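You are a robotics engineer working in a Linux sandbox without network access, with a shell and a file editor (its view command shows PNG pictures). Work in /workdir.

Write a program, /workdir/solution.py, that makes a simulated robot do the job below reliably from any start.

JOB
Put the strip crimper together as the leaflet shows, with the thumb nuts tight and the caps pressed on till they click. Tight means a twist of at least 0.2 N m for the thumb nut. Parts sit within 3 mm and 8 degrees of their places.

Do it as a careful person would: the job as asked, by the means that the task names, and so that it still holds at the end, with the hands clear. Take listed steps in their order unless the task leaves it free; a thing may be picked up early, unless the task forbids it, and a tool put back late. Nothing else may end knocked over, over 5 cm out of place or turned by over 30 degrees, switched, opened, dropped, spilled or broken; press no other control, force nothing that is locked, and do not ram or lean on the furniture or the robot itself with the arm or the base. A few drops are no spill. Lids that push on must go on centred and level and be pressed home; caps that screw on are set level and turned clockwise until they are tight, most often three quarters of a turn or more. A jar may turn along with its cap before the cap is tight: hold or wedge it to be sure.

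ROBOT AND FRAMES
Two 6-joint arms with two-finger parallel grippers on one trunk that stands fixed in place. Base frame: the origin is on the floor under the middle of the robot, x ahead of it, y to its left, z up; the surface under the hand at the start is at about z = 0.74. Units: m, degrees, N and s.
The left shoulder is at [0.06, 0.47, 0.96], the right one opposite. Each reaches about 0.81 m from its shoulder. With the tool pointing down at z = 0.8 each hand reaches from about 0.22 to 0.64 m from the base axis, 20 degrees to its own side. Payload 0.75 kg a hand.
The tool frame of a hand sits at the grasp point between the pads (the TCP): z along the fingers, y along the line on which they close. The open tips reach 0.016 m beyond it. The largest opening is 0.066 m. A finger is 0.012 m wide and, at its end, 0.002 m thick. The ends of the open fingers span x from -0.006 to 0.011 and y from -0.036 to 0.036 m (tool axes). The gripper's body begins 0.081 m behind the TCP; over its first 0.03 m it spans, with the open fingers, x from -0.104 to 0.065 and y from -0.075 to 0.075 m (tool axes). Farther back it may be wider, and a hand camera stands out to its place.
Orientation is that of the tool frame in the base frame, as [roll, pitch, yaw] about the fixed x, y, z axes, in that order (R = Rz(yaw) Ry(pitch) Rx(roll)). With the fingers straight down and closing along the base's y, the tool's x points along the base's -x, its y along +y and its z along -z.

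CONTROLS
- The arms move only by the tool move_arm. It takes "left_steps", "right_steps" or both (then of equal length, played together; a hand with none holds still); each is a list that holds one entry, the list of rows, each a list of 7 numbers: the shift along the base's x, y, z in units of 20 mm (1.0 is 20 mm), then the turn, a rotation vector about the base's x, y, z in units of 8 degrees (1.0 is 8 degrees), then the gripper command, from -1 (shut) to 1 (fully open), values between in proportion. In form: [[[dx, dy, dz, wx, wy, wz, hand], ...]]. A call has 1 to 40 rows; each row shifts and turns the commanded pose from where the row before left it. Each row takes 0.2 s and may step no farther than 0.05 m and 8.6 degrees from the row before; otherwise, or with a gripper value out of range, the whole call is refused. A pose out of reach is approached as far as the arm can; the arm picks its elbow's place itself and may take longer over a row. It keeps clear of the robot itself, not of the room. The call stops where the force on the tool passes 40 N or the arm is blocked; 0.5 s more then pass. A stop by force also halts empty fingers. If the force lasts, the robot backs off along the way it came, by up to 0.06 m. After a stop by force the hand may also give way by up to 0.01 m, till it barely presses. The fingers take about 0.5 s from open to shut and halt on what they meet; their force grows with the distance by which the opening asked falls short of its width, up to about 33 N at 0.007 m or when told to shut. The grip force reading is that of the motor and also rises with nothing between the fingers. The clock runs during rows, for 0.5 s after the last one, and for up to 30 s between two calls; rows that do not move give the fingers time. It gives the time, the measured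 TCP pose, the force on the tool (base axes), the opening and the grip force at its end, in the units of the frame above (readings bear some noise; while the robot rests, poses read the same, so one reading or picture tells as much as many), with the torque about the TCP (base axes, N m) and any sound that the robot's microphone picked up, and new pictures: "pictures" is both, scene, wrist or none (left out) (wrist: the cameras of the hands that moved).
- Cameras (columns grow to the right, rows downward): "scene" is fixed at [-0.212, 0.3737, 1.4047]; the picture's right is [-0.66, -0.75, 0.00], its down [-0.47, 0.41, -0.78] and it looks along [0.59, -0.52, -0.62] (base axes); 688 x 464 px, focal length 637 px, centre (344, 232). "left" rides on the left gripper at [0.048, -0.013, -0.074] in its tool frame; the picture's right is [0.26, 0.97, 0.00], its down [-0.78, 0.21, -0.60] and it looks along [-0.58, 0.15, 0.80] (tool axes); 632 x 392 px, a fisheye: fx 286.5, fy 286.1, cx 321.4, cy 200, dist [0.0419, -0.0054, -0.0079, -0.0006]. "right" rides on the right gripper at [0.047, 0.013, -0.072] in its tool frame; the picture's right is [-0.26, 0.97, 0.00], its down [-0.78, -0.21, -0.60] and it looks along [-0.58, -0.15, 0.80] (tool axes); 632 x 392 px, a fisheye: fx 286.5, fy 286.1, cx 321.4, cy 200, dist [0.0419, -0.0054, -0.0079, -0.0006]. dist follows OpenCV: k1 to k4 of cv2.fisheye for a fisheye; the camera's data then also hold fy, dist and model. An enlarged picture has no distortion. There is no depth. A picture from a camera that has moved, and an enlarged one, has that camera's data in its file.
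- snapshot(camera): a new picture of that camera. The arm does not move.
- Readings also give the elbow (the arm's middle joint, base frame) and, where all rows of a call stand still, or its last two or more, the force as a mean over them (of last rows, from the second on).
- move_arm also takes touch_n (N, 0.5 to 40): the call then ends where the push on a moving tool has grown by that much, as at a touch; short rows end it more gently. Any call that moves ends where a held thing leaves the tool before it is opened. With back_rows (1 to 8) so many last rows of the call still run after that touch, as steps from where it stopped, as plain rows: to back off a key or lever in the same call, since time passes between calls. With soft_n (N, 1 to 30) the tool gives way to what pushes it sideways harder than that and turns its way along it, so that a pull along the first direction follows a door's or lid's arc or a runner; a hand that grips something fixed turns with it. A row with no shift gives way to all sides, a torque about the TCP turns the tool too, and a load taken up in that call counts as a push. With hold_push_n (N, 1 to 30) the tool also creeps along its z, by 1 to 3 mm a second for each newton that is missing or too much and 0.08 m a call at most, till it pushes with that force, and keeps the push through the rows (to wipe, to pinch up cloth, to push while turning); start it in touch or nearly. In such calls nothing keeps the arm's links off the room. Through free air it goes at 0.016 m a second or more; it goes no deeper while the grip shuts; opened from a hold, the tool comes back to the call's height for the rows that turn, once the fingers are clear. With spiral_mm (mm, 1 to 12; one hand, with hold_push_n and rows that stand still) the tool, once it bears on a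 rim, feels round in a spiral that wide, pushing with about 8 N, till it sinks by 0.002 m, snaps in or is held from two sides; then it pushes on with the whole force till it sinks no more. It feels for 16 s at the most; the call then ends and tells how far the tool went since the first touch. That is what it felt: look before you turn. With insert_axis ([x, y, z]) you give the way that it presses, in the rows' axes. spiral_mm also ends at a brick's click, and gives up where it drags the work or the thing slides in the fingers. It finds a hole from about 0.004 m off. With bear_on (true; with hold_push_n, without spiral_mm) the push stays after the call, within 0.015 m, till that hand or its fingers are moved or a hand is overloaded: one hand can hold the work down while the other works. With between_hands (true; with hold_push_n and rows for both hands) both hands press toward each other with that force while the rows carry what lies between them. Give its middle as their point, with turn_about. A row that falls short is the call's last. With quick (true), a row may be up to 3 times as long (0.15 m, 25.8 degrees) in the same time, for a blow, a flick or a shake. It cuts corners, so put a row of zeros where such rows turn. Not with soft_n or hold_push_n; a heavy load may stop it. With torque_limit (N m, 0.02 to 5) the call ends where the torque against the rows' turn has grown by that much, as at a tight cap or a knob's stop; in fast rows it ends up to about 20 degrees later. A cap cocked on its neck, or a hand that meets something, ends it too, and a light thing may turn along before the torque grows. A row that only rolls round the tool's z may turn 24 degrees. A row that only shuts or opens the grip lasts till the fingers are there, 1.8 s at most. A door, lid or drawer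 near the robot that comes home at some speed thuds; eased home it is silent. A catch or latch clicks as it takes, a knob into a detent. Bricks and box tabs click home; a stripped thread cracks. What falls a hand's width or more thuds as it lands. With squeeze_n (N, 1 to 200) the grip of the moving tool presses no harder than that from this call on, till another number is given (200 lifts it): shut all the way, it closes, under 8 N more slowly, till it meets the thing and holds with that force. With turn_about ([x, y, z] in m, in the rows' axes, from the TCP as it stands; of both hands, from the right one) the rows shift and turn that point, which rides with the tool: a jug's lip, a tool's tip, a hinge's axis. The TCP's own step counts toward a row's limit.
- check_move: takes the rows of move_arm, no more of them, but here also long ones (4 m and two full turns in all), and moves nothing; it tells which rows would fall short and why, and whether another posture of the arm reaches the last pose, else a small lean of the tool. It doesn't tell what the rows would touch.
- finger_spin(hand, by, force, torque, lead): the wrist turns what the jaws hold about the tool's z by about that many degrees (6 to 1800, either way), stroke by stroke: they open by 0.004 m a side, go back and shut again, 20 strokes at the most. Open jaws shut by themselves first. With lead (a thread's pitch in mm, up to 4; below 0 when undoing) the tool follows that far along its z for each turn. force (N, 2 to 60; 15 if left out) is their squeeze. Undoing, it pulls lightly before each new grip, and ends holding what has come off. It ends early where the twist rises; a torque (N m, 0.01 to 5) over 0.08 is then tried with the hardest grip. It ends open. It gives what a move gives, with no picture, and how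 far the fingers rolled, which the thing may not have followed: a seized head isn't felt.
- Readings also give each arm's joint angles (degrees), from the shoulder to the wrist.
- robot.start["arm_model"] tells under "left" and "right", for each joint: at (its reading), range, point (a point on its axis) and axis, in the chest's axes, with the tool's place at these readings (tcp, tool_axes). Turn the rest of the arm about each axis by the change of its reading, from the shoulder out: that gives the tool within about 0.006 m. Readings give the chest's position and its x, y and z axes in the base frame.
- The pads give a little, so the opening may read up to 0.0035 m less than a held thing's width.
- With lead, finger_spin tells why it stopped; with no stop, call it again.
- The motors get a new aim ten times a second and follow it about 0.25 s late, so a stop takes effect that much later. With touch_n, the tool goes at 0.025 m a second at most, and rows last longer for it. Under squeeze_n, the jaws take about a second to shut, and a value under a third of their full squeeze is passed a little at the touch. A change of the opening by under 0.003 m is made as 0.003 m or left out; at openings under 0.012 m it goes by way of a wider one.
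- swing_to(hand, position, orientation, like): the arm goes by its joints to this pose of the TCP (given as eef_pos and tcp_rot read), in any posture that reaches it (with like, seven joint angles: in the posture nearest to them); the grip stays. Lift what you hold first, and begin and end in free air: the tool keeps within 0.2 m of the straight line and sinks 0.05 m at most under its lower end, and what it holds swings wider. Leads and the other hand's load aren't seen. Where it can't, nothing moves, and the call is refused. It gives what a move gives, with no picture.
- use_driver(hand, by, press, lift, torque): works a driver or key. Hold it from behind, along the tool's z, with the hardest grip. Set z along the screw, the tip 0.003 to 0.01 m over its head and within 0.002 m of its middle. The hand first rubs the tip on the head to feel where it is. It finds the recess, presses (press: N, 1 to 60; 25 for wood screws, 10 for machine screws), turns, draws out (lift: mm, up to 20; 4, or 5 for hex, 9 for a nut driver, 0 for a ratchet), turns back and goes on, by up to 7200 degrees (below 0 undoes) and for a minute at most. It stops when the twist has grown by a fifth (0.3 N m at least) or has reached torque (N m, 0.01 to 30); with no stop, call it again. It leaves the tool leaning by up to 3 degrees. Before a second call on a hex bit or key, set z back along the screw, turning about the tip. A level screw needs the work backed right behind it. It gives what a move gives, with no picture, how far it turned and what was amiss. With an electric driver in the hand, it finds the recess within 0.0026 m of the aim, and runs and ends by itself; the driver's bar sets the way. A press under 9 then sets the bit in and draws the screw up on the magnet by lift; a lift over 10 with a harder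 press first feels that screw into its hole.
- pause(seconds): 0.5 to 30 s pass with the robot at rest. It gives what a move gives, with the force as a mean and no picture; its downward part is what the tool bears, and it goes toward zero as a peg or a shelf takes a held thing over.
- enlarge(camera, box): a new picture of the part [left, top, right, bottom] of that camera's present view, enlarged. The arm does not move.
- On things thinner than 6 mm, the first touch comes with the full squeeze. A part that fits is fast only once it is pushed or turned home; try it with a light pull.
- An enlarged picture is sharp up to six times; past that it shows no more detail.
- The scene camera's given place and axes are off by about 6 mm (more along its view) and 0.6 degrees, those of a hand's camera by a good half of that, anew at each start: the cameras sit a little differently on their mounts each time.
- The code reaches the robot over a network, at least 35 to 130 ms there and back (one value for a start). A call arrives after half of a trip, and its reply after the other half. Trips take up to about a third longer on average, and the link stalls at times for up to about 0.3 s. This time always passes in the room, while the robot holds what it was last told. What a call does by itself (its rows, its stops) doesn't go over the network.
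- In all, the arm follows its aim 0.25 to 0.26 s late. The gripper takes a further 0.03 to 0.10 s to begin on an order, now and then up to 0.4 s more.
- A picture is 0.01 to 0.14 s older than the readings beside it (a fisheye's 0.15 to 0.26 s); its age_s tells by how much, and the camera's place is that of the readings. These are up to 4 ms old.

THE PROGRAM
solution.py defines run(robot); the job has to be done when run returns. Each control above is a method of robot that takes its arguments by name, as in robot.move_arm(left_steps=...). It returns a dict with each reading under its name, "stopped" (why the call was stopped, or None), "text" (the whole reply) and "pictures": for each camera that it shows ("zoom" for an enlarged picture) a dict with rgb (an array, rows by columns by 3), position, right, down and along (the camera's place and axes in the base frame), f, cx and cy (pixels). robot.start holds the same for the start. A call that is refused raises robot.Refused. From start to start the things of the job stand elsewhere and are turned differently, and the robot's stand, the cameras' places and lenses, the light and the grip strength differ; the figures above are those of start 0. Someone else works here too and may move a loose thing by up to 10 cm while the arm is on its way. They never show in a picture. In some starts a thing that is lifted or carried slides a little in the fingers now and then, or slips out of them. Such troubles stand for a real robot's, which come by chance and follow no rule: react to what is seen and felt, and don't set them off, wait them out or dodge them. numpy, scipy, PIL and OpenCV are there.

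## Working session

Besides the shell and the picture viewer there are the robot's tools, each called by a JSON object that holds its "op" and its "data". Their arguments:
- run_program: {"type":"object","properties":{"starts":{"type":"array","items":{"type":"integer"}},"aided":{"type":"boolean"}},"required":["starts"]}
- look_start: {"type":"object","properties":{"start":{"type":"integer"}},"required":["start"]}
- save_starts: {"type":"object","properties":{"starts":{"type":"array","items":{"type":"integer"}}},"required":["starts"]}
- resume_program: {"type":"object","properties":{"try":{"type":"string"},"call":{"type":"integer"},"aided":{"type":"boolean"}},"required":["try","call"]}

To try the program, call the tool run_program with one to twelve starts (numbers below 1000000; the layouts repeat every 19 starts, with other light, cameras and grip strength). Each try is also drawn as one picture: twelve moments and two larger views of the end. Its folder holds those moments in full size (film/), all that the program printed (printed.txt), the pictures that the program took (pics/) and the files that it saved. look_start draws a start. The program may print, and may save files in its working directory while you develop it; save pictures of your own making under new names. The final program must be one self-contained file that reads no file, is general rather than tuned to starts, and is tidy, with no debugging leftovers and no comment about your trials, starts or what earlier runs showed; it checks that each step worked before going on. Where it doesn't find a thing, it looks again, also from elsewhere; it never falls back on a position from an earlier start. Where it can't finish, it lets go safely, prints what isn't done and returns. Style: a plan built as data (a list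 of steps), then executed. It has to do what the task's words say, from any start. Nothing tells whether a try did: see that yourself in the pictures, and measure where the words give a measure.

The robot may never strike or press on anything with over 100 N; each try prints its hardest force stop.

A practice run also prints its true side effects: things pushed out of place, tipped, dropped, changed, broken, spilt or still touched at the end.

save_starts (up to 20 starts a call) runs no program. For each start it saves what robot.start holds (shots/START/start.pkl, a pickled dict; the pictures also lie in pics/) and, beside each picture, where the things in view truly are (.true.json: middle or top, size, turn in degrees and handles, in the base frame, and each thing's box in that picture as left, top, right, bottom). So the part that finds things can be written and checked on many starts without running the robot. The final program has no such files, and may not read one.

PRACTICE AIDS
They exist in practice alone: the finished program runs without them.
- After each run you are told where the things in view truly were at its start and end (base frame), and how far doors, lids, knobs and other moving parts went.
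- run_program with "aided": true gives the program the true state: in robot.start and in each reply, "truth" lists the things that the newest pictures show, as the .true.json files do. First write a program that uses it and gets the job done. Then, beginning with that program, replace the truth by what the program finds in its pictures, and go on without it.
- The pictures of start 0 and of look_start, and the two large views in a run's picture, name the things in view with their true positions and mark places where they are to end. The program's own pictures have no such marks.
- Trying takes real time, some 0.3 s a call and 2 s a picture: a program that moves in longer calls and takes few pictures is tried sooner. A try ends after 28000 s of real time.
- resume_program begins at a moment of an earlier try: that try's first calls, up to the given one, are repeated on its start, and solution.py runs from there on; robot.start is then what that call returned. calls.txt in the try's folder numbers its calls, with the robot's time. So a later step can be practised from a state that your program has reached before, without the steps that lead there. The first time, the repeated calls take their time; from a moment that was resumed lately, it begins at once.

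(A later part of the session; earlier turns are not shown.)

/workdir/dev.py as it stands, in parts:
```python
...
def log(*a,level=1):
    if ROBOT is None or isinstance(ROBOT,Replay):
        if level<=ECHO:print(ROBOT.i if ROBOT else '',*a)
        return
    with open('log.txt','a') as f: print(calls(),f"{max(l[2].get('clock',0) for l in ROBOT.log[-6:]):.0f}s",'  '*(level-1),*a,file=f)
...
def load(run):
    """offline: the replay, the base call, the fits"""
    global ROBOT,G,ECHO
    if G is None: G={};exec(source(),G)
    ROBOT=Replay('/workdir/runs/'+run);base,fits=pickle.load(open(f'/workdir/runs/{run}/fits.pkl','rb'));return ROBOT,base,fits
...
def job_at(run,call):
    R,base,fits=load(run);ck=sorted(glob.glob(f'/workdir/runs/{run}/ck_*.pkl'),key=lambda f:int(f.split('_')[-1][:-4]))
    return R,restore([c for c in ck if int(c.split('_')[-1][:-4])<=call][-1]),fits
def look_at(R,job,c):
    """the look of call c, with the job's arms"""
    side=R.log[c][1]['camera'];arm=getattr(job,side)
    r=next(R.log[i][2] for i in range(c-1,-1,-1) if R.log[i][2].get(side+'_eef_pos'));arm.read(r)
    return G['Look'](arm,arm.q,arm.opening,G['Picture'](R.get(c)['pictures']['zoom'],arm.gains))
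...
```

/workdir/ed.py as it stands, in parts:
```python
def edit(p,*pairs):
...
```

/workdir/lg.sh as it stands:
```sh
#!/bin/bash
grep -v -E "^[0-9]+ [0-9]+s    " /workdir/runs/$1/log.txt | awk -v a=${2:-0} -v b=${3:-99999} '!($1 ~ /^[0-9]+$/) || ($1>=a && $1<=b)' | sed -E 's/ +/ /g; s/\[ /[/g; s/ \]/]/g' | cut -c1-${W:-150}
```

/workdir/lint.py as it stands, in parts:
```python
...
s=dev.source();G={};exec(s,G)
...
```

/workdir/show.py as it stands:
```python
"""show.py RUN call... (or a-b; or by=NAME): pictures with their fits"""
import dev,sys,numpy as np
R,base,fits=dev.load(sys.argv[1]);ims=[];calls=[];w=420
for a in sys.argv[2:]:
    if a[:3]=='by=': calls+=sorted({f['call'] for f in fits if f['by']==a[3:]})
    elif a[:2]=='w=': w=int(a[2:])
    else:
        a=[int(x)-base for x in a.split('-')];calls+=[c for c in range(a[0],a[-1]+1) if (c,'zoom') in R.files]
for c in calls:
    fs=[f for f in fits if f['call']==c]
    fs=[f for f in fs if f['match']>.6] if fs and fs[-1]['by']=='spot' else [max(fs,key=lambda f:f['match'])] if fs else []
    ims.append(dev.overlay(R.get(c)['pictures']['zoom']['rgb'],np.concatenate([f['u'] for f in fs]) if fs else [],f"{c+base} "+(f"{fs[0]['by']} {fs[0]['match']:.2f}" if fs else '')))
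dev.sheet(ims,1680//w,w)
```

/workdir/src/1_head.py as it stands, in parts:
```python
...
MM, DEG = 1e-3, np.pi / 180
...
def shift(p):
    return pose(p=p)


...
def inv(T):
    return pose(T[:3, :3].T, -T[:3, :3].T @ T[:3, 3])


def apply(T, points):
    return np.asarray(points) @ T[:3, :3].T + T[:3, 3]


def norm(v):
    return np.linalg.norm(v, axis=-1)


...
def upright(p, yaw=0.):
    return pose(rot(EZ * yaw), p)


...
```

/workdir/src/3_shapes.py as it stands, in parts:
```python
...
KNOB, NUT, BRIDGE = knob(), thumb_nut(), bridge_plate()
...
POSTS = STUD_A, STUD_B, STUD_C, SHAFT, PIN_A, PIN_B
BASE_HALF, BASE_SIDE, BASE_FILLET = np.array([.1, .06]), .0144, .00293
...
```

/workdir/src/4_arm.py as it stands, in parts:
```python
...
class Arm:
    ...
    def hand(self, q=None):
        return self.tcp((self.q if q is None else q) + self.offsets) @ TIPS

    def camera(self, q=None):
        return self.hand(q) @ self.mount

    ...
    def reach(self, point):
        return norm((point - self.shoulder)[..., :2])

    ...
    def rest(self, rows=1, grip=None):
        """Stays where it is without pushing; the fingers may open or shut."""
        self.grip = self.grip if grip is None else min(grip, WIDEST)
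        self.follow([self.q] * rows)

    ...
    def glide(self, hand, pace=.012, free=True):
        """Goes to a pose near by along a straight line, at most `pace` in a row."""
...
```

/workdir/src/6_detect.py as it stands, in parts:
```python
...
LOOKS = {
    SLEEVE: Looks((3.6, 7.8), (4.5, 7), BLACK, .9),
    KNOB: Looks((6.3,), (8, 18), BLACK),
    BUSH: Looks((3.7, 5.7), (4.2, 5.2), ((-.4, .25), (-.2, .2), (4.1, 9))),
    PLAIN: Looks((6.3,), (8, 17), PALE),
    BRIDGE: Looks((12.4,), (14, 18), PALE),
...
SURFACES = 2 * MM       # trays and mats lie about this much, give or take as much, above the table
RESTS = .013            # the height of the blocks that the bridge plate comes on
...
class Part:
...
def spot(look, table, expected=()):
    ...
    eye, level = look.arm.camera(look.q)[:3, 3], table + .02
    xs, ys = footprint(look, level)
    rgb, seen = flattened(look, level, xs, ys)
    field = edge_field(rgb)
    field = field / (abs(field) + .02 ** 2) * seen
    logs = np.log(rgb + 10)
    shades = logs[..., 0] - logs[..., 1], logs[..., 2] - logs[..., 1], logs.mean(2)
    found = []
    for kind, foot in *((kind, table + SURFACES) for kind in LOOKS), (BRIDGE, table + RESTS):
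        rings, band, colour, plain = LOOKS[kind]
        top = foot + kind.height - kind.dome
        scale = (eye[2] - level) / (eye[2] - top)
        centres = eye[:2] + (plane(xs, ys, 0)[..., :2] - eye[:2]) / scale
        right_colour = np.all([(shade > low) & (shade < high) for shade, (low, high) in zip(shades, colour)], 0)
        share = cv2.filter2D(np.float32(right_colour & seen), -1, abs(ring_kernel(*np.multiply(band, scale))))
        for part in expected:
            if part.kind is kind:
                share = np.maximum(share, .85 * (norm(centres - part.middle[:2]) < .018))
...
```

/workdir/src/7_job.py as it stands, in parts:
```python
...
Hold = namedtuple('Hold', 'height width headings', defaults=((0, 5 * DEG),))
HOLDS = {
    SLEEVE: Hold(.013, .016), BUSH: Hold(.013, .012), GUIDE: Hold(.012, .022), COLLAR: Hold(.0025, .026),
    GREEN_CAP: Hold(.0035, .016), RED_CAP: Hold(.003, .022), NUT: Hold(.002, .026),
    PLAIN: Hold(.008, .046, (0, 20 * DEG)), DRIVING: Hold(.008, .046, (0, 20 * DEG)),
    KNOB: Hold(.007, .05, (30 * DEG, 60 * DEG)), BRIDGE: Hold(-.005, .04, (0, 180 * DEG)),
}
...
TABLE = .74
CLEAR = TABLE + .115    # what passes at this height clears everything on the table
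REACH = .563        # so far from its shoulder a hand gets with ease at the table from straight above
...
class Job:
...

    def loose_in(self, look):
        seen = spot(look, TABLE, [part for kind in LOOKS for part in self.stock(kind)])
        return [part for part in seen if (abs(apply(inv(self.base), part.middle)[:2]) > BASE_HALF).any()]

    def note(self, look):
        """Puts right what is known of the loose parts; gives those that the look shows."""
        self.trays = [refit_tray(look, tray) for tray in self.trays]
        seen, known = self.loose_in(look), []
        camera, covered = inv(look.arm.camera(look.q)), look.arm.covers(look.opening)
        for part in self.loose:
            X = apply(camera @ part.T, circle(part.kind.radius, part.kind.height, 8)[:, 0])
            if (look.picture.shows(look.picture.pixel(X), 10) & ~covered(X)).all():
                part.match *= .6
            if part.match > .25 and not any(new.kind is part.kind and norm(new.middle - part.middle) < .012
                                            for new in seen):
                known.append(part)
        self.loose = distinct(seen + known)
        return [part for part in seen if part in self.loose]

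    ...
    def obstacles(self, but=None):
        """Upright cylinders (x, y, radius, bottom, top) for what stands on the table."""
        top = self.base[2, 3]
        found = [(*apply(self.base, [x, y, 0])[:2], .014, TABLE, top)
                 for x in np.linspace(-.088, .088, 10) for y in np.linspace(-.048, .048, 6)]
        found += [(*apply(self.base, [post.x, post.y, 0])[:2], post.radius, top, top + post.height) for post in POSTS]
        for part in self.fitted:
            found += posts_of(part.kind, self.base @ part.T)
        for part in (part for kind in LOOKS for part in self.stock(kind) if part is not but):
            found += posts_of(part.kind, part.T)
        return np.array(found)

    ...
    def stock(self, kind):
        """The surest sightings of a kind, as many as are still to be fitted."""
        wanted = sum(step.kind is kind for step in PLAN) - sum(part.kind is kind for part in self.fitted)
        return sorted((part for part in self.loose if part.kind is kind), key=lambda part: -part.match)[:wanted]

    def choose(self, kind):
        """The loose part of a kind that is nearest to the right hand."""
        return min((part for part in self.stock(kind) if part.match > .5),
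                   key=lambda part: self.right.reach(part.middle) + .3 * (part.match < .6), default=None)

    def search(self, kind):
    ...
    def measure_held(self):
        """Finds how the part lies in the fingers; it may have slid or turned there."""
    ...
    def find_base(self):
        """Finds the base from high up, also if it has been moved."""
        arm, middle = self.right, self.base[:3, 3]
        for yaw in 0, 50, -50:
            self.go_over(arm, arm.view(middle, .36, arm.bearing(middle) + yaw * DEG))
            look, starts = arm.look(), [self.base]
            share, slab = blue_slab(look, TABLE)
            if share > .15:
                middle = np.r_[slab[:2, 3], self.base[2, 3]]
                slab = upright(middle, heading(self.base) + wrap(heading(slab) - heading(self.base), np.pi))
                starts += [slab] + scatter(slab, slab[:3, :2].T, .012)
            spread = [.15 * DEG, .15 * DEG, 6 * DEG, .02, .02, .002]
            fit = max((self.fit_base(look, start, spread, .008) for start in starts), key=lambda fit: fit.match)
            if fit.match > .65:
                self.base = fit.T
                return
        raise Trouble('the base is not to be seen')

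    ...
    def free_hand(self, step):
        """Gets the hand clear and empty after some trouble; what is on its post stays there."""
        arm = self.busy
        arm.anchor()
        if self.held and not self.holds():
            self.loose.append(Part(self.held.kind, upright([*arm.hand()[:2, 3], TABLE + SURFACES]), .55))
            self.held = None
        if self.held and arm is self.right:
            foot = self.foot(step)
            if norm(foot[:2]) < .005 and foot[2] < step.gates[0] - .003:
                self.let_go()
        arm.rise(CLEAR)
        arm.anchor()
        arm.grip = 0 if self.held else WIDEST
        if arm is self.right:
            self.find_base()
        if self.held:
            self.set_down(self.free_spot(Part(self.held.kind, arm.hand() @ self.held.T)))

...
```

```bash
cd /workdir && W=190 ./lg.sh 028_start338 205 262; echo; W=190 ./lg.sh 028_start338 925 965; cat dev.py | head -150
```

```text
207 286s gate 0.034 from [0.5 0. 1.5] dip [-0.7 -0.4 -2.8] push [-0.8 -1.1 -4.9] to [-0.8 -1.1 -4.9] [-0.1 0.2 1.7]
208 288s seat [-0.18 -1.06 -0.87] [0.5 -0.3 7.1]
213 293s check 0.9 [0.1 -0.3 0. -0.2 -0.7 -1.]
213 293s === step 4 bronze collar
213 293s far 0.482
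216 297s grasp bronze collar right yaw 55 lean 0 cost 0.0
219 301s close 0.99 [0.1 -0.6 0.6]
222 306s shut [0.4 0.1 0.2] opening 0.0246 27.4
223 307s TROUBLE the right arm was stopped: stopped in row 4 (right hand): the held thing left the tool; the commanded pose is now the measured one
228 313s base 0.83 460 [0.01 0.01 -0.09 -0.38 0.62 -0.83]
228 313s base 0.84 462 [-0.01 0.02 -0.09 -0.37 0.62 -0.83]
230 316s base 0.92 365 [-0.01 0.05 -0.01 0.04 -0.65 0.32]
231 316s check 0.1 [0. -0. -0. -1.5 0.9 0.1]
232 316s check 0.18 [-0. -0. 0. -1.4 -1.4 2.3]
232 316s far 0.482
234 318s grasp bronze collar right yaw 55 lean 0 cost 0.0
237 322s close 0.98 [-0.2 -0.6 0.6]
240 327s shut [0.4 -0.5 0.8] opening 0.0246 28.6
244 333s held 1.0 86 moved [-0.2 -0.3 -0. -0.1 -0.2 0.3] at [-0.74 -0.08 1.23] axis [0.3 0.2]
245 333s base 0.94 270 [0.02 -0.01 0.08 0.21 0. 0.04]
246 335s === step hover 
247 335s held 1.0 86 moved [0. -0.1 -0. 0. -0. -0.] at [-0.74 -0.1 1.25] axis [0.3 0.3]
248 335s base 0.93 278 [0.02 -0.02 0.01 0.11 0.07 0.3]
255 343s gate 0.073 from [-0. -0.4 1.5] dip [-0.5 -0.7 -2.4] push [-0.5 -0.6 -4.7] to [-0.5 -0.6 -4.7] [0.1 -0.6 3.2]
256 347s seat [0.17 -0.26 -0.77] [0.7 -0.4 6.]
261 352s check 0.8 [0.1 -0.2 -0. 0.1 -0.3 -0.8]
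261 352s === step 5 plain roller
261 352s far 0.482

927 1227s grasp thumb nut right yaw 68 lean 0 cost 0.0
931 1232s close 1 [0.4 -0.2 -1.3]
940 1242s shut [-0.1 0.1 1.3] opening 0.0246 27.8
942 1246s TROUBLE the right arm was stopped: stopped in row 6 (right hand): the held thing left the tool; the commanded pose is now the measured one
946 1250s base 0.9 220 [0.05 0.1 0.02 -2.07 0.5 -0.19]
946 1250s base 0.93 217 [0.1 0.18 0.04 -2.07 0.5 -0.21]
948 1252s base 0.95 164 [0.06 0.05 0.02 0.2 -0.45 -0.16]
949 1252s check 0.09 [0.1 0.1 -1. 0.6 -1.8 0.4]
950 1252s check 0.1 [-0.1 0.1 -5.3 0.2 0.4 14.]
950 1252s far 0.482
952 1256s grasp thumb nut right yaw 66 lean 0 cost 0.0
955 1259s close 1 [-0.1 0.3 -0.5]
960 1266s shut [-0. 0.1 -0.3] opening 0.0244 27.9
964 1273s held 1 182 moved [-0.1 0.1 -0.2 -0.1 -0.5 -0.2] at [-3.1 -0.09 2.53] axis [-0. -0.1]
965 1273s base 0.94 138 [-0.04 -0.03 0.09 0.02 -0.43 0.15]
"""dev harness: records calls, replays them offline"""
import pickle,glob,json,time,os,sys,numpy as np,cv2
np.set_printoptions(precision=4,suppress=True,linewidth=170)
def strip(r):
    d={k:v for k,v in r.items() if k!='pictures'}
    d['pictures']={c:{k:v for k,v in p.items() if k!='rgb'} for c,p in (r.get('pictures') or {}).items()};return d
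class Rec:
    def __init__(s,robot):
        s._r=robot;s.start=robot.start;s.Refused=robot.Refused;s.log=[('start',{},strip(robot.start))];s.tag=None
    def __getattr__(s,n):
        if n[0]=='_': raise AttributeError(n)
        f=getattr(s._r,n)
        def g(**kw):
            t=time.time();r=f(**kw);d=strip(r);d['wall']=time.time()-t;d['tag']=s.tag;s.log.append((n,kw,d));return r
        return g
    def save(s): pickle.dump(s.log,open('log.pkl','wb'))
class Replay:
    class Refused(Exception): pass
    def __init__(s,d):
        s.d=d;s.log=pickle.load(open(d+'/log.pkl','rb'));s.i=0;s.tag=None;s.files={}
        fs={c:sorted(glob.glob(f'{d}/pics/*_{c}.png'),key=lambda f:int(os.path.basename(f).split('_')[0])) for c in('zoom','left','right','scene')}
        for i,(n,kw,r) in list(enumerate(s.log))[::-1]:
            for c in r['pictures']:
                if fs[c]: s.files[i,c]=fs[c].pop()
        s.start=s.get(0)
    def get(s,i):
        r=dict(s.log[i][2]);r['pictures']={c:dict(p,rgb=cv2.imread(s.files[i,c])[...,::-1].copy()) for c,p in r['pictures'].items() if (i,c) in s.files};return r
    def __getattr__(s,n):
        if n[0]=='_': raise AttributeError(n)
        def g(**kw):
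            s.i+=1;assert s.log[s.i][0]==n,(s.i,n,s.log[s.i][0]);return s.get(s.i)
        return g
def source(): return ''.join(open(f).read() for f in sorted(glob.glob('/workdir/src/*.py')))
def truth(d):
    t=json.load(open(d));return t['things'] if isinstance(t,dict) else t
ROBOT=None;G=None;ECHO=1;BASE_CALLS=0
def calls(): return BASE_CALLS+len(ROBOT.log)-1
def log(*a,level=1):
    if ROBOT is None or isinstance(ROBOT,Replay):
        if level<=ECHO:print(ROBOT.i if ROBOT else '',*a)
        return
    with open('log.txt','a') as f: print(calls(),f"{max(l[2].get('clock',0) for l in ROBOT.log[-6:]):.0f}s",'  '*(level-1),*a,file=f)
def checkpoint(job,name):
    if ROBOT is None or isinstance(ROBOT,Replay): log('=== step',name);return
    ids={id(v):k for k,v in G.items() if isinstance(v,(type,G['Kind']))}
    class P(pickle.Pickler):
        def persistent_id(s,o): return 'robot' if o is ROBOT else ids.get(id(o))
    with open(f'ck_{calls()}.pkl','wb') as f: P(f).dump(job)
    log('=== step',name,G['PLAN'][name].kind.name if isinstance(name,int) else '');save_all()
def restore(fn):
    class U(pickle.Unpickler):
        def persistent_load(s,k): return ROBOT if k=='robot' else G[k]
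    job=U(open(fn,'rb')).load()
    for a in job.arms: a.__dict__.setdefault('gains',np.ones(3))
    return job
FITS=[]
def hook():
    """records every edge fit for show.py"""
    P=G['Picture'];init=P.__init__
    def new_init(s,d,*a): init(s,d,*a);s.call=len(ROBOT.log)-1
    P.__init__=new_init
    fe=G['fit_edges'];fp=G['fit_part'];ctx={}
    def fit_edges(picture,T,model,covered,*a,**k):
        fit=fe(picture,T,model,covered,*a,**k)
        f=sys._getframe(1);names=[]
        while f and len(names)<4: names.append(f.f_code.co_name);f=f.f_back
        def px(T):
            e=G['in_sight'](picture,T,model,covered);return picture.pixel(G['apply'](T,e[:,0])).astype(np.float16)
        FITS.append(dict(call=picture.call,by=[n for n in names if n!='fit_part'][0],T0=T,T=fit.T,match=fit.match,u=px(fit.T),**ctx));return fit
    def fit_part(look,kind,T,*a,**k):
        ctx.update(kind=kind.name,side=look.arm.side,q=look.q,opening=look.opening,offsets=look.arm.offsets,mount=look.arm.mount,world=T)
        try: return fp(look,kind,T,*a,**k)
        finally: ctx.clear()
    G['fit_edges']=fit_edges;G['fit_part']=fit_part
def save_all():
    ROBOT.save();pickle.dump((BASE_CALLS,FITS),open('fits.pkl','wb'))
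def load(run):
    """offline: the replay, the base call, the fits"""
    global ROBOT,G,ECHO
    if G is None: G={};exec(source(),G)
    ROBOT=Replay('/workdir/runs/'+run);base,fits=pickle.load(open(f'/workdir/runs/{run}/fits.pkl','rb'));return ROBOT,base,fits
class Zero:
    start=None
def look_of(R,f):
    if Zero.start is None: Zero.start=pickle.load(open('/workdir/shots/0/start.pkl','rb'))
    class S: start=dict(Zero.start,**{k:v for k,v in R.start.items() if k in('arm_model','chest position')})
    arm=G['Arm'](S,f['side']);arm.q,arm.offsets,arm.mount,arm.opening=f['q'],f['offsets'],f['mount'],f['opening']
    return G['Look'](arm,f['q'],f['opening'],G['Picture'](R.get(f['call'])['pictures']['zoom']))
def overlay(rgb,u,text=''):
    im=np.ascontiguousarray(rgb[...,::-1])
    for p in np.float32(u): cv2.circle(im,(int(p[0]*8+.5),int(p[1]*8+.5)),10,(255,0,255),-1,cv2.LINE_AA,3)
    cv2.putText(im,text,(4,20),0,.7,(0,255,255),2);return im
def sheet(ims,cols=4,w=420,fn='/workdir/tmp/m.png'):
    ims=[cv2.resize(i,(w,w),interpolation=cv2.INTER_AREA) for i in ims];cols=min(cols,len(ims));ims+=[ims[0]*0]*(-len(ims)%cols)
    cv2.imwrite(fn,np.vstack([np.hstack(ims[i:i+cols]) for i in range(0,len(ims),cols)]))
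def first_job(run):
    R,base,fits=load(run);ck=sorted(glob.glob(f'/workdir/runs/{run}/ck_*.pkl'),key=lambda f:int(f.split('_')[-1][:-4]))
    return R,restore(ck[0]),int(ck[0].split('_')[-1][:-4]),fits
def job_at(run,call):
    R,base,fits=load(run);ck=sorted(glob.glob(f'/workdir/runs/{run}/ck_*.pkl'),key=lambda f:int(f.split('_')[-1][:-4]))
    return R,restore([c for c in ck if int(c.split('_')[-1][:-4])<=call][-1]),fits
def look_at(R,job,c):
    """the look of call c, with the job's arms"""
    side=R.log[c][1]['camera'];arm=getattr(job,side)
    r=next(R.log[i][2] for i in range(c-1,-1,-1) if R.log[i][2].get(side+'_eef_pos'));arm.read(r)
    return G['Look'](arm,arm.q,arm.opening,G['Picture'](R.get(c)['pictures']['zoom'],arm.gains))
def survey_looks(R,job,end):
    cs=[c for c in range(end+1) if R.log[c][0]=='enlarge'];cs=[c for c in cs if R.log[c][1]['box'][2]-R.log[c][1]['box'][0]==260]
    return [look_at(R,job,c) for c in cs]
RUNS=['017_start0','017_start1','019_start192','017_start3','019_start194','017_start5','019_start196','017_start7','017_start8','019_start199','019_start200','019_start201','019_start202','019_start203','019_start204','017_start15','017_start16','019_start207','019_start208']
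```

```bash
cd /workdir && W=170 ./lg.sh 019_start192 60 100; echo; W=170 ./lg.sh 019_start207 480 520; for r in 023_start213:878 023_start225:552 023_start226:623; do echo $r; c=${r#*:}; W=170 ./lg.sh ${r%:*} $((c-12)) $((c+14)); done
```

```text
76 110s TROUBLE the right arm was stopped: stopped in row 2 (right hand): the held thing left the tool; the commanded pose is now the measured one
80 114s base 0.15 515 [0.01 0.01 1.43 0.95 2.06 -0.03] sd [0.35 0.4 0.91]
80 114s base 0.34 511 [-0.03 0.01 5.16 5.1 -7.56 -0.44] sd [0.15 0.11 0.37]
80 114s base 0.8 512 [-0.06 0. 5.17 -50.86 -12.64 -0.33] sd [0.05 0.06 0.2]
80 114s base 0.81 512 [-0.06 -0. 5.16 -50.85 -12.64 -0.34] sd [0.05 0.06 0.19]
82 116s base 0.85 310 [0.06 0.02 -0.12 0.51 1.11 -0.63] sd [0.13 0.06 0.18]
83 116s check 0.08 [0. -0. -0. -0.1 -0.1 -0.4]
84 116s check 0.14 [0.1 -0.1 0. -0.2 -0.2 1.9]
84 116s far 0.588
86 118s base 0.94 336 [0.03 -0.03 0.06 0.03 0.06 0.38] sd [0.06 0.05 0.14]

480 613s check 0.21 [-0. 0. -0. 0.5 0.8 5.1]
480 613s far 0.462
482 616s grasp green cap right yaw 10 lean 0 cost 3.8
485 620s close 1 [-0.9 -0.6 2.6]
494 631s shut [-0.6 -0.4 -1.1] opening 0.0182 33.1
497 637s heard thud 0.0
497 637s TROUBLE the green cap has slipped out of the fingers
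500 640s base 0.24 402 [0.01 -0.01 -1.25 1.37 -0.76 0.68] sd [0.19 0.16 0.64]
500 640s base 0.75 403 [0.02 -0.01 2.56 5.14 -5.01 -0.14] sd [0.08 0.06 0.26]
500 640s base 0.23 390 [0.06 0.14 -89.02 -63.26 -26.72 0.42] sd [0.19 0.3 0.69]
500 640s base 0.16 396 [0.07 0.13 -86.83 -68.6 -24.1 -0.19] sd [0.21 0.36 0.84]
502 642s base 0.82 348 [-0.02 -0.01 -0.16 -0.77 0.51 0.02] sd [0.06 0.06 0.14]
503 642s check 0.2 [0. -0. -0. -0.1 -0.1 0.2]
504 642s check 0.23 [-0.1 -0.1 0. 0.7 -0.6 10.1]
504 642s far 0.467
507 648s spot [0.28 0.03 0.74] 0.7
507 648s grasp green cap left yaw -40 lean 0 cost 2.0
510 652s close 1 [-1.8 1.7 3.2]
515 658s shut [0.2 0.1 0.5] opening 0.0149 34.0
519 663s held 1 44 moved [0.3 0.2 0. 1.7 -1.3 3.] at [-0.34 0.14 2.34] axis [-0.4 0.1]
023_start213:878
868 1187s spot [0.3 0.021 0.744] 0.6
868 1187s grasp thumb nut left yaw -28 lean 0 cost 0.0
871 1191s close 1 [0.1 1.6 -0.3]
876 1197s shut [-0.8 0.8 -0.7] opening 0.0248 33.2
878 1200s TROUBLE the left arm was stopped: stopped in row 5 (left hand): the held thing left the tool; the commanded pose is now the measured one
880 1202s far 0.508
882 1203s spot [0.3 0.021 0.744] 0.6
882 1203s grasp thumb nut left yaw -29 lean 0 cost 0.0
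885 1207s close 1 [0.9 1.2 0.2]
891 1214s shut [-0.8 0. 0.2] opening 0.0244 33.2
023_start225:552
540 689s stroke False [-0. 0. 41.1] [7.7 1.5 0.2] [] 
545 698s shut [0.4 0.2 0.1] opening 0.0244 33.6
546 711s stroke False [-0.2 0.3 40.8] [4.8 2.1 -0.5] [] 
551 719s shut [0.3 -0.3 -0.3] opening 0.0244 32.9
552 724s TROUBLE the right arm was stopped: stopped in row 12 (right hand): the held thing left the tool; the commanded pose is now the measured one
557 730s base 0.89 286 [0.13 0.15 -0.35 -0.69 1.47 0.83]
557 730s base 0.89 295 [0.12 0.25 -0.34 -0.76 1.46 0.93]
559 732s base 0.9 210 [-0.12 0.02 0.1 0.32 -1.17 -1.2]
560 732s check 1 [-0. -0.1 -4. 0. -0.3 -0.3]
560 732s grasp thumb nut right yaw 79 lean 0 cost 1.0
563 736s close 1 [-0.1 0.2 0.1]
023_start226:623
616 822s shut [-0.7 -0.6 -0.] opening 0.0246 21.6
617 832s stroke False [0.1 0.5 41.3] [0.5 -1.1 0.5] [] 
622 840s shut [-0.3 -0.9 0.1] opening 0.0246 21.5
623 850s TROUBLE the right arm was stopped: stopped in row 37 (right hand): the held thing left the tool; the commanded pose is now the measured one
628 857s base 0.92 286 [0.1 -0.08 0.02 1.43 0.9 -0.69]
628 857s base 0.92 286 [0.16 -0.13 0.02 1.45 0.91 -0.65]
630 860s base 0.9 255 [-0.07 0.02 -0.16 -0.9 -0.16 0.2]
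631 860s check 1 [0.1 -0. -4.2 -0.1 0.1 -0.8]
631 860s grasp thumb nut right yaw -12 lean 0 cost 1.1
634 864s close 1 [0.5 -0.4 0.9]
637 868s shut [0.2 0. -0.1] opening 0.0246 21.0
```

```bash
cd /workdir && cat build.py exp_resume.py; cat tmp/chk6.py; grep -n "spot(" src/*.py tmp/*.py | head -20; cp -r src tmp/src_028
```

```text
"""python3 build.py [exp_file] -> solution.py with the recording harness; python3 build.py final -> the bare program"""
import sys,dev
s=dev.source()
if sys.argv[1:]==['final']:
    s=''.join(l for l in s.splitlines(True) if not l.rstrip().endswith('#D'))
else:
    args=sys.argv[1:]
    if args[:1]==['resume']:
        s+=f'\nRESUME={"/workdir/runs/"+args[1]+"/ck_"+args[2]+".pkl"!r};dev.BASE_CALLS={args[2]}\n'+open('exp_resume.py').read();args=args[3:]
    for f in args: s+='\n'+(f if '=' in f else open(f).read())+'\n'
    s="import sys as _s;_s.path.insert(0,'/workdir');import dev\n"+s+'''
_run=run
def run(robot):
    robot=dev.ROBOT=dev.Rec(robot);dev.G=globals();dev.hook()
    try: _run(robot)
    except Exception as e:
        import traceback;dev.log(traceback.format_exc());print('CRASH',repr(e)[:100])
    finally: dev.save_all()
'''
open('/workdir/solution.py','w').write(s)
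UPTO=17
def run(robot):
    job=dev.restore(RESUME)
    for i in range(len(job.fitted),UPTO):
        checkpoint(job,i);job.carry_out(PLAN[i])
    checkpoint(job,'end')
import sys;sys.path.insert(0,'/workdir')
import dev,numpy as np
for a in sys.argv[1:]:
    run,c=a.split(':');c=int(c)
    R,job,fits=dev.job_at(run,c);G=dev.G
    look=dev.look_at(R,job,c)
    d=G['distinct'];G['distinct']=lambda p:p
    print(run,c,[(p.kind.name,p.T[:3,3].round(3).tolist(),round(float(p.match),2)) for p in G['spot'](look,.74)])
    G['distinct']=d
    print('    fits',[(f['kind'],round(f['match'],2),round(float((look.arm.camera(look.q)@f['T'])[2,3]),4)) for f in fits if f['call']==c and f['by']=='spot'])
src/6_detect.py:79:def spot(look, table, expected=()):
src/7_job.py:187:        seen = spot(look, TABLE, [part for kind in LOOKS for part in self.stock(kind)])
src/7_job.py:398:    def free_spot(self, part):
src/7_job.py:441:            point = self.free_spot(part)
src/7_job.py:741:            self.set_down(self.free_spot(Part(self.held.kind, arm.hand() @ self.held.T)))
tmp/chk1.py:16:            t=time.time();pt=job.free_spot(part);ts=max(ts,time.time()-t);lean=G['lean_for'](max(arm.reach(part.middle),arm.reach(pt)))
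tmp/chk12.py:15:                pt=job.free_spot(part);lean=G['lean_for'](max(arm.reach(part.middle),arm.reach(pt)))
tmp/e1.py:8:('''def spot(look, table, kinds=LOOKS):
tmp/e1.py:10:''','''def spot(look, table, expected=()):
tmp/e1.py:33:('''        return [part for part in spot(look, TABLE) if (abs(apply(inv(self.base), part.middle)[:2]) > BASE_HALF).any()]
tmp/e1.py:34:''','''        seen = spot(look, TABLE, [part for kind in LOOKS for part in self.stock(kind)])
```

```bash
cd /workdir && cat src/2_vision.py src/5_calib.py
```

```text
# ------------------------------------------------------------------------------------------ fitting edges

class Picture:
    """A fisheye or an enlarged picture of a hand camera."""

    def __init__(self, data, gains=1.):
        self.rgb = np.asarray(data['rgb'])
        self.size = np.array(self.rgb.shape[1::-1])
        self.focal = np.array([data['f'], data.get('fy', data['f'])])
        self.centre = np.array([data['cx'], data['cy']]) - .5
        self.dist = data.get('dist')
        self.smooth = cv2.GaussianBlur(np.float32(self.rgb * gains), (0, 0), .8)

    def pixel(self, X):
        """Where points, given in the camera's axes, appear."""
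        if self.dist is None:
            return X[..., :2] / np.maximum(X[..., 2:], MM) * self.focal + self.centre
        r = norm(X[..., :2]) + 1e-12
        angle = np.arctan2(r, X[..., 2])
        bent = angle * np.polyval([*self.dist[::-1], 1], angle ** 2)
        return X[..., :2] * (bent / r)[..., None] * self.focal + self.centre

    def shows(self, u, margin=3):
        inside = ((u > margin) & (u < self.size - 1 - margin)).all(-1)
        return inside if self.dist is None else inside & (norm(u - self.centre) < self.focal[0])

    def sample(self, u):
        flat = u.reshape(len(u), -1, 2).astype(np.float32)
        values = cv2.remap(self.smooth, flat[..., 0], flat[..., 1], cv2.INTER_LINEAR, borderMode=cv2.BORDER_REPLICATE)
        return values.reshape(u.shape[:-1] + (3,))


# Edges are arrays [point, (place, direction, outward, cue), 3].  The cue weighs the steps in log red, green and
# blue from outside to inside; a cue of zeros takes any contrast.
ANY, DARKER, BLUER = (0, 0, 0), (-.3, -.3, -.3), (0, -1, 1)


def edges(place, direction, outward, cue=ANY):
    return np.stack(np.broadcast_arrays(place, unit(np.asarray(direction, float)), outward, cue), 1).astype(float)


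def line(a, b, count, outward, cue=ANY):
    a, b = np.asarray(a, float), np.asarray(b, float)
    return edges(a + (b - a) * ((np.arange(count) + .5) / count)[:, None], b - a, outward, cue)


def circle(r, z, count=40, at=(0, 0)):
    e = radial((np.arange(count) + .5) * 2 * np.pi / count)
    return edges(r * e + [*at, z], np.cross(EZ, e), e)


def polygon(corners, z, per_side=1):
    """Edges along a closed outline that runs counter-clockwise."""
    a = np.c_[corners[:, :2], np.full(len(corners), z)]
    side = np.roll(a, -1, 0) - a
    return np.concatenate([edges(a + side * (k + .5) / per_side, side, np.cross(unit(side), EZ))
                           for k in range(per_side)])


def flanks(r, z0, z1, eye, count=10, at=(0, 0)):
    """The two outlines of an upright cylinder as seen from `eye`."""
    d = eye[:2] - at
    if norm(d) < 1.3 * r:
        return np.zeros((0, 4, 3))
    sides = radial(np.arctan2(d[1], d[0]) + np.arccos(r / norm(d)) * np.array([1, -1]))
    return np.concatenate([line(r * e + [*at, z0], r * e + [*at, z1], count, e) for e in sides])


def behind_cylinders(X, eye, cylinders):
    """Which points are hidden by upright cylinders, given as (x, y, radius, bottom, top)."""
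    d = eye - X
    hidden = np.zeros(len(X), bool)
    for x, y, r, z0, z1 in cylinders:
        o = X[:, :2] - [x, y]
        t0, t1 = np.sort([(z0 - X[:, 2]) / d[:, 2], (z1 - X[:, 2]) / d[:, 2]], 0).clip(0, 1)
        t = np.clip(-(o * d[:, :2]).sum(1) / (norm(d[:, :2]) ** 2 + 1e-12), t0, t1)
        hidden |= (t1 > t0) & (norm(o + t[:, None] * d[:, :2]) < r)
    return hidden


def behind_planes(X, eye, planes):
    """Which points are hidden by a convex body, given as rows (n, c) of n.x < c."""
    planes = np.asarray(planes)
    rate = (eye - X) @ planes[:, :3].T + 1e-12
    t = (planes[:, 3] - X @ planes[:, :3].T) / rate
    return np.where(rate < 0, t, 0).max(1).clip(0) < np.where(rate > 0, t, 1).min(1).clip(None, 1)


def project(picture, T, e):
    """Edges in the picture: their points in the camera's axes, their pixels and their outward normals."""
    X = apply(T, e[:, 0])
    u = picture.pixel(X)
    along, out = (picture.pixel(X + 1e-5 * e[:, k] @ T[:3, :3].T) - u for k in (1, 2))
    n = unit(along[:, ::-1] * [1, -1])
    return X, u, n * np.where((out * n).sum(1) < 0, -1, 1)[:, None]


def steps_across(picture, u, n, cue, reach):
    """The contrast steps within `reach` pixels along each normal: their offsets and strengths."""
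    s = np.arange(-reach - 1, reach + 1.01, .5)
    beside = (n[:, ::-1] * [1, -1])[:, None] * np.array([-1.5, 0, 1.5])[:, None]
    v = picture.sample((u[:, None] + beside)[:, :, None] + n[:, None, None] * s[:, None]).mean(1)
    step = (v[:, :-2] - v[:, 2:]) / (v.mean((1, 2), keepdims=True) + 30)
    cued = (np.log((v[:, :-2] + 20) / (v[:, 2:] + 20)) * cue[:, None]).sum(2).clip(0)
    g = np.where(cue.any(1)[:, None], cued, np.sqrt((step ** 2).mean(2)))
    a, b, c = g[:, :-2], g[:, 1:-1], g[:, 2:]
    peak = (b >= a) & (b > c) & (b > .012)
    return np.where(peak, s[2:-2] + .25 * (a - c) / np.minimum(a - 2 * b + c, -1e-9), 1e3), np.where(peak, b, 0)


def in_sight(picture, T, model, covered):
    e = model(inv(T)[:3, 3])
    X = apply(T, e[:, 0])
    return e[picture.shows(picture.pixel(X)) & (X[:, 2] > .02) & ~covered(X)]


def best_pose(picture, poses, model, covered, reach):
    """Of some poses in the camera's axes, the one whose edges meet the most contrast."""
    def score(T):
        e = in_sight(picture, T, model, covered)
        if len(e) < 8:
            return 0
        offset, strength = steps_across(picture, *project(picture, T, e)[1:], e[:, 3], reach)
        return (np.sqrt(strength.clip(0, .08)) * np.exp(-(offset / reach) ** 2)).max(1).mean()
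    return max(poses, key=score)


Fit = namedtuple('Fit', 'T match count info')


def fit_edges(picture, T, model, covered, spread, reach, prior=None, pivot=(0, 0, 0)):
    """Refines the pose `T` of a model in the camera's axes.

    `spread` is how far, in the model's axes and about `pivot`, the pose may be expected to lie from `prior`;
    `reach` is how far from each edge its picture is sought at first.
    Gives the pose, the share of edge points that were found, their number and the information on the pose.
    """
    prior, pivot = T if prior is None else prior, np.asarray(pivot, float)
    stiffness = np.diag(1 / np.asarray(spread) ** 2)
    pixels = picture.focal[0] / norm(apply(T, pivot))
    finest = max(2.2, .3 * MM * pixels)
    widest = max(reach * pixels, finest)
    for reach in np.geomspace(widest, finest, 2 + int(1.3 * np.log2(widest / finest))):
        e = in_sight(picture, T, model, covered)
        if len(e) < 8:
            return Fit(T, 0., 0, stiffness)
        X, u, n = project(picture, T, e)
        offset, strength = steps_across(picture, u, n, e[:, 3], reach)
        trust = np.sqrt(strength.clip(0, .08) / .08 * strength / (strength.max(1, keepdims=True) + 1e-9))
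        slide = np.stack([((picture.pixel(X + 1e-5 * T[:3, k]) - u) * n).sum(1) / 1e-5 for k in range(3)], 1)
        J = np.c_[np.cross(e[:, 0] - pivot, slide), slide]
        strain = untwist(shift(-pivot) @ inv(prior) @ T @ shift(pivot))
        x, rows = np.zeros(6), np.arange(len(e))
        for scale in np.geomspace(.7 * reach, .25 * reach, 6):
            weight = trust / (1 + ((offset - (J @ x)[:, None]) / scale) ** 2) ** 2
            best = weight.argmax(1)
            weighted = J.T * weight[rows, best] / (2 * scale) ** 2
            info = weighted @ J + stiffness
            x = np.linalg.solve(info, weighted @ offset[rows, best] - stiffness @ strain)
        T = T @ shift(pivot) @ twist(x) @ shift(-pivot)
    return Fit(T, float((abs(offset[rows, best] - J @ x) < .45 * finest).mean()), len(e), info)


# ------------------------------------------------------------------------------------------- calibration

def nothing(X):
    return np.zeros(len(X), bool)


def adjoint(T):
    R = T[:3, :3]
    return np.block([[R, np.zeros((3, 3))], [np.cross(T[:3, 3], R.T).T, R]])


def plane(xs, ys, height):
    return np.stack(np.broadcast_arrays(xs[:, None], ys[None], height), -1)


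def flattened(look, height, xs, ys):
    """A picture as laid onto a level plane, indexed [x, y], and where that is seen."""
    X = apply(inv(look.arm.camera(look.q)), plane(xs, ys, height))
    u = look.picture.pixel(X)
    fingers = look.arm.covers(look.opening)(X[::3, ::3].reshape(-1, 3)).reshape(X[::3, ::3].shape[:2])
    fingers = cv2.resize(cv2.dilate(np.uint8(fingers), np.ones((3, 3))), (len(ys), len(xs)))
    return look.picture.sample(u), look.picture.shows(u) & (X[..., 2] > .02) & (fingers == 0)


def fit_mount(look):
    """Finds how the camera sits on the hand from how it sees the fingers."""
    arm = look.arm
    fingers, nominal = finger_edges(look.opening), inv(arm.mount)
    ray = unit(arm.mount[:3, 3])
    fits = []
    for depth in -.008, 0, .008:
        starts = [nominal @ shift(ray * depth + [x * MM, y * MM, 0]) for x, y in product(range(-6, 7, 3), repeat=2)]
        start = best_pose(look.picture, starts, lambda eye: fingers, nothing, 16)
        fits.append(fit_edges(look.picture, start, lambda eye: fingers, nothing, [.3 * DEG] * 3 + [.01] * 3, .003,
                              nominal))
    return max(fits, key=lambda fit: fit.match)


def white_balance(look):
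    """The gains of red, green and blue that bring the fingers' inner faces near to their usual dark grey."""
    faces = [(x, y * (look.opening / 2 + INNER_FACE[1] * d), -d)
             for d in np.linspace(.004, .025, 10) for x in np.linspace(-.004, .004, 5) for y in (-1, 1)]
    colours = look.picture.sample(look.picture.pixel(apply(inv(look.arm.mount), faces)))
    return (np.array([40, 39, 35.5]) / np.median(colours, 0)) ** .8


def blue_slab(look, table):
    """Where, but for half a turn, the base would cover the most blue in a picture: the share of blue and the pose."""
    cell, top = 3 * MM, table + BASE_TOP
    xs, ys = np.arange(.1, .75, cell), np.arange(-.75, .4, cell)
    rgb, seen = flattened(look, top, xs, ys)
    r, g, b = np.log(rgb + 5).transpose(2, 0, 1)
    blue = np.clip((b - g - .12) / .08, 0, 1) * (seen & (b - r > .15) & (b - r < .75))
    round_about, found = plane(*[np.arange(-40, 41) * cell] * 2, 0), []
    for yaw in np.arange(0, 180, 4) * DEG:
        slab = (abs(round_about @ rot(EZ * yaw))[..., :2] < BASE_HALF).all(-1)
        share = cv2.filter2D(blue, -1, slab / slab.sum(), borderType=cv2.BORDER_CONSTANT)
        i, j = np.unravel_index(share.argmax(), share.shape)
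        found.append((share[i, j], upright([xs[i], ys[j], top], yaw)))
    return max(found, key=lambda slab: slab[0])


def fit_base_afresh(look, table):
    """The pose of the bare base in the camera's axes, from a picture that shows most of it."""
    slab, covered, fits = blue_slab(look, table)[1], look.arm.covers(look.opening), []
    for flip in 0, np.pi:
        T = rough = inv(look.arm.camera(look.q)) @ slab @ turn(EZ * flip)
        spread = [4 * DEG, 4 * DEG, 10 * DEG, .03, .03, .02]
        T = fit_edges(look.picture, T, base_outline, covered, spread, .025).T
        fits.append(fit_edges(look.picture, T, base_model, covered, spread, .004, rough))
    return max(fits, key=lambda fit: fit.match)


def calibrate(arms, mounts, sightings, table):
    """Finds the joints' offsets, the cameras' mounts and the base's pose from sightings (look, fit) of the base."""
    def whiten(covariance):
        return np.linalg.cholesky(np.linalg.inv(covariance)).T

    wobble = np.diag([.08 * DEG] * 3 + [.4 * MM] * 3) ** 2
    weights = [whiten(np.linalg.inv(fit.info) + adjoint(inv(fit.T)) @ wobble @ adjoint(inv(fit.T)).T)
               for _, fit in sightings]
    first = sightings[0][0].arm.camera(sightings[0][0].q) @ sightings[0][1].T

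    def adopt(x):
        for arm, mount, own in zip(arms, mounts, x[4:].reshape(-1, 12)):
            arm.offsets, arm.mount = own[:6], inv(mount.T @ twist(own[6:]))
        return upright([first[0, 3] + x[0], first[1, 3] + x[1], table + BASE_TOP + x[2]], heading(first) + x[3])

    def misfit(x):
        base = adopt(x)
        terms = [W @ untwist(inv(look.arm.camera(look.q) @ fit.T) @ base) for W, (look, fit) in zip(weights, sightings)]
        for mount, own in zip(mounts, x[4:].reshape(-1, 12)):
            terms += [own[:6] / (3 * DEG), np.linalg.cholesky(mount.info).T @ own[6:]]
        return np.concatenate(terms + [x[2:3] / (3 * MM)])

    return adopt(least_squares(misfit, np.zeros(4 + 12 * len(arms)), loss='soft_l1', f_scale=2, x_scale=.01).x)
```

```bash
cd /workdir && cat > tmp/e30.py <<'EOF'
import sys;sys.path.insert(0,'/workdir')
from ed import edit
edit('src/6_detect.py',
('''def spot(look, table, expected=()):
    """The parts that stand upright in a picture; those that are `expected` also if glare washes their colour out."""
    eye, level = look.arm.camera(look.q)[:3, 3], table + .02
''','''def spot(look, sought, expected=()):
    """The parts that stand upright in a picture, of some kinds and with their feet at some heights: (kind, foot).

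    Those that are `expected` are also found if glare washes their colour out.
    """
    eye, level = look.arm.camera(look.q)[:3, 3], min(foot for _, foot in sought) + .018
'''),
('''    for kind, foot in *((kind, table + SURFACES) for kind in LOOKS), (BRIDGE, table + RESTS):
''','''    for kind, foot in sought:
'''))
edit('src/7_job.py',
('COLLAR: Hold(.0025, .026)','COLLAR: Hold(.0012, .026)'),
('''CLEAR = TABLE + .115 ''','''ON_TABLE = [(kind, TABLE + SURFACES) for kind in LOOKS] + [(BRIDGE, TABLE + RESTS)]
LEDGES = 0, .033, .041  # where a part may land on the base: on its top, on a roller or on the bridge plate
CLEAR = TABLE + .115 '''),
(('''    def loose_in(self, look):''','''    def note(self, look):'''),
'''    def over_base(self, part):
        return (abs(apply(inv(self.base), part.middle)[:2]) < BASE_HALF).all()

    def loose_in(self, look):
        """The loose parts that a look shows; one of a kind that has gone missing may also lie on the base."""
        expected = [part for kind in LOOKS for part in self.stock(kind)]
        seen = [part for part in spot(look, ON_TABLE, expected) if not self.over_base(part)]
        sought = [(kind, self.base[2, 3] + ledge) for kind in self.missed if kind is not BRIDGE for ledge in LEDGES]
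        posts = apply(self.base, [[post.x, post.y, 0] for post in POSTS])
        return seen + [part for part in (spot(look, sought) if sought else ())
                       if self.over_base(part) and norm((posts - part.middle)[:, :2]).min() > part.kind.radius]

'''),
('''        found = [(*apply(self.base, [x, y, 0])[:2], .014, TABLE, top)
                 for x in np.linspace(-.088, .088, 10) for y in np.linspace(-.048, .048, 6)]
        found += [(*apply(self.base, [post.x, post.y, 0])[:2], post.radius, top, top + post.height) for post in POSTS]
''','''        found = [(*apply(self.base, [post.x, post.y, 0])[:2], post.radius, top, top + post.height) for post in POSTS]
        if not (but and self.over_base(but)):
            found += [(*apply(self.base, [x, y, 0])[:2], .014, TABLE, top)
                      for x in np.linspace(-.088, .088, 10) for y in np.linspace(-.048, .048, 6)]
'''),
('''        """The loose part of a kind that is nearest to the right hand."""
        return min((part for part in self.stock(kind) if part.match > .5),
                   key=lambda part: self.right.reach(part.middle) + .3 * (part.match < .6), default=None)
''','''        """The loose part of a kind that lies in the way on the base, or else is nearest to the right hand."""
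        return min((part for part in self.stock(kind) if part.match > .5), default=None,
                   key=lambda part: self.right.reach(part.middle) + .3 * (part.match < .6) - self.over_base(part))
'''),
('''            self.loose.append(Part(self.held.kind, upright([*arm.hand()[:2, 3], TABLE + SURFACES]), .55))
            self.held = None
''','''            self.missed[self.held.kind] = point = np.r_[arm.hand()[:2, 3], TABLE + SURFACES]
            self.loose.append(Part(self.held.kind, upright(point), .55))
            self.held = None
'''),
('''            if fit.match > .65:
                self.base = fit.T
                return
''','''            if fit.match > .65:
                self.base = fit.T
                return self.note(look)
'''))
EOF
python3 tmp/e30.py && python3 lint.py; cat > tmp/chk14.py <<'EOF'
import sys;sys.path.insert(0,'/workdir')
import dev,numpy as np,time
for a in sys.argv[2:]:
    run,c=a.split(':');c=int(c)
    R,job,fits=dev.job_at(run,c);G=dev.G
    look=dev.look_at(R,job,c)
    job.missed={G[k]:0 for k in sys.argv[1].split(',')}
    t=time.time();seen=job.loose_in(look)
    print(run,c,round(time.time()-t,1),[(p.kind.name,(G['apply'](G['inv'](job.base),p.T[:3,3])*1000).round(0).tolist(),round(float(p.match),2)) for p in seen if job.over_base(p)])
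EOF
python3 tmp/chk14.py COLLAR 028_start218:{234,236,272,274,277,279}
```

```text
undefined kind in top
028_start218 234 2.5 [('bronze collar', [-16.0, -4.0, -1.0], 0.95)]
028_start218 236 4.5 [('bronze collar', [-17.0, -4.0, -1.0], 0.83)]
028_start218 272 2.7 [('bronze collar', [-15.0, -4.0, -1.0], 0.93)]
028_start218 274 4.1 [('bronze collar', [-16.0, -3.0, -1.0], 0.76)]
028_start218 277 0.8 [('bronze collar', [-16.0, -4.0, -1.0], 0.85)]
028_start218 279 3.5 [('bronze collar', [-16.0, -3.0, -1.0], 0.89)]
```

```bash
cd /workdir && cat lint.py | head -40; cat > tmp/chk15.py <<'EOF'
import sys;sys.path.insert(0,'/workdir')
import dev,numpy as np,time
for run in sys.argv[1:]:
    R,base,fits=dev.load(run)
    cs=sorted({f['call'] for f in fits if f['by'] in('fit_base',) and R.log[f['call']][1]['box'][2]-R.log[f['call']][1]['box'][0]==260})
    cs+=sorted({f['call'] for f in fits if f['by'] in('spot',) and f['call']>70})[::2]
    n=0
    for c in cs:
        try: R,job,_=dev.job_at(run,c)
        except IndexError: continue
        G=dev.G;look=dev.look_at(R,job,c)
        job.missed={s.kind:0 for s in G['PLAN'][len(job.fitted):][:3]}
        G['ON_TABLE']=G['ON_TABLE'][:1]
        seen=[(p.kind.name,(G['apply'](G['inv'](job.base),p.T[:3,3])*1000).round(0).tolist(),round(float(p.match),2)) for p in job.loose_in(look) if job.over_base(p)]
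        n+=1
        if seen: print(run,c,len(job.fitted),seen,flush=True)
    print(run,n,'looks',flush=True)
EOF
(timeout 550 python3 tmp/chk15.py 028_start{8,16,213,242,326,246} > tmp/o1.txt 2>&1 &) ; timeout 550 python3 tmp/chk15.py 028_start{338,234,226,307,215} ; sleep 20; cat tmp/o1.txt
```

```text
"""undefined names and long lines"""
import dev,builtins,symtable,sys
s=dev.source();G={};exec(s,G)
def walk(t):
    for y in t.get_symbols():
        if y.is_global() and y.is_referenced() and y.get_name() not in G and not hasattr(builtins,y.get_name()): print('undefined',y.get_name(),'in',t.get_name())
    for c in t.get_children(): walk(c)
walk(symtable.symtable(s,'s','exec'))
import re
for n in set(re.findall(r'(?:self|arm|job)\.(\w+)\(',s)):
    if f'def {n}(' not in s: print('no method',n)
if sys.argv[1:]:
    for l in s.splitlines():
        if len(l)>120 and not l.endswith('#D'): print('long',l)
    clean='\n'.join(l for l in s.splitlines() if not l.endswith('#D'))
    for n in set(re.findall(r'def (\w+)',s))|{k for k in G if k[0]!='_'}:
        if len(re.findall(r'\b'+n+r'\b',clean))<2: print('unused',n)
028_start338 16 looks
028_start234 17 looks
028_start226 12 looks
028_start307 15 looks
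028_start215 15 looks
028_start8 11 looks
028_start16 10 looks
028_start213 12 looks
028_start242 16 looks
028_start326 14 looks
028_start246 13 looks
```

```bash
cd /workdir && cat > exp_drop.py <<'EOF'
# dev only: lets parts fall on the way to their posts, to practise the recovery
_bring=Job.bring_over;_search=Job.search
RNG=None;DROPS=None;FAILS=[0]
def bring_over(self,step):
    global RNG,DROPS
    if RNG is None:
        RNG=np.random.default_rng(int(abs(self.base[0,3])*1e7))
        DROPS={int(RNG.choice([3,4])),int(RNG.choice([12,13,14])),int(RNG.choice([12,13,14]))}
    n=len(self.fitted)
    if n not in DROPS: return _bring(self,step)
    DROPS.remove(n);arm=self.right
    yaw=_bring(self,step)
    arm.glide(shift(np.r_[RNG.uniform(-.035,.035,2),.04])@arm.hand())
    arm.glide(shift([0,0,-RNG.uniform(0,.02)])@arm.hand())
    log('DROP',step.kind.name,(apply(inv(self.base),(arm.hand()@self.held.T)[:3,3])/MM).round(0))
    arm.rest(2,grip=HOLDS[step.kind].width+.003);arm.rest(4,grip=0)
    self.measure_held()
def search(self,kind):
    if FAILS[0]>=1: raise KeyError('lost')
    try: return _search(self,kind)
    except Trouble: FAILS[0]+=1;raise
Job.bring_over=bring_over;Job.search=search
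EOF
python3 build.py exp_drop.py
```

```text
(no output)
```

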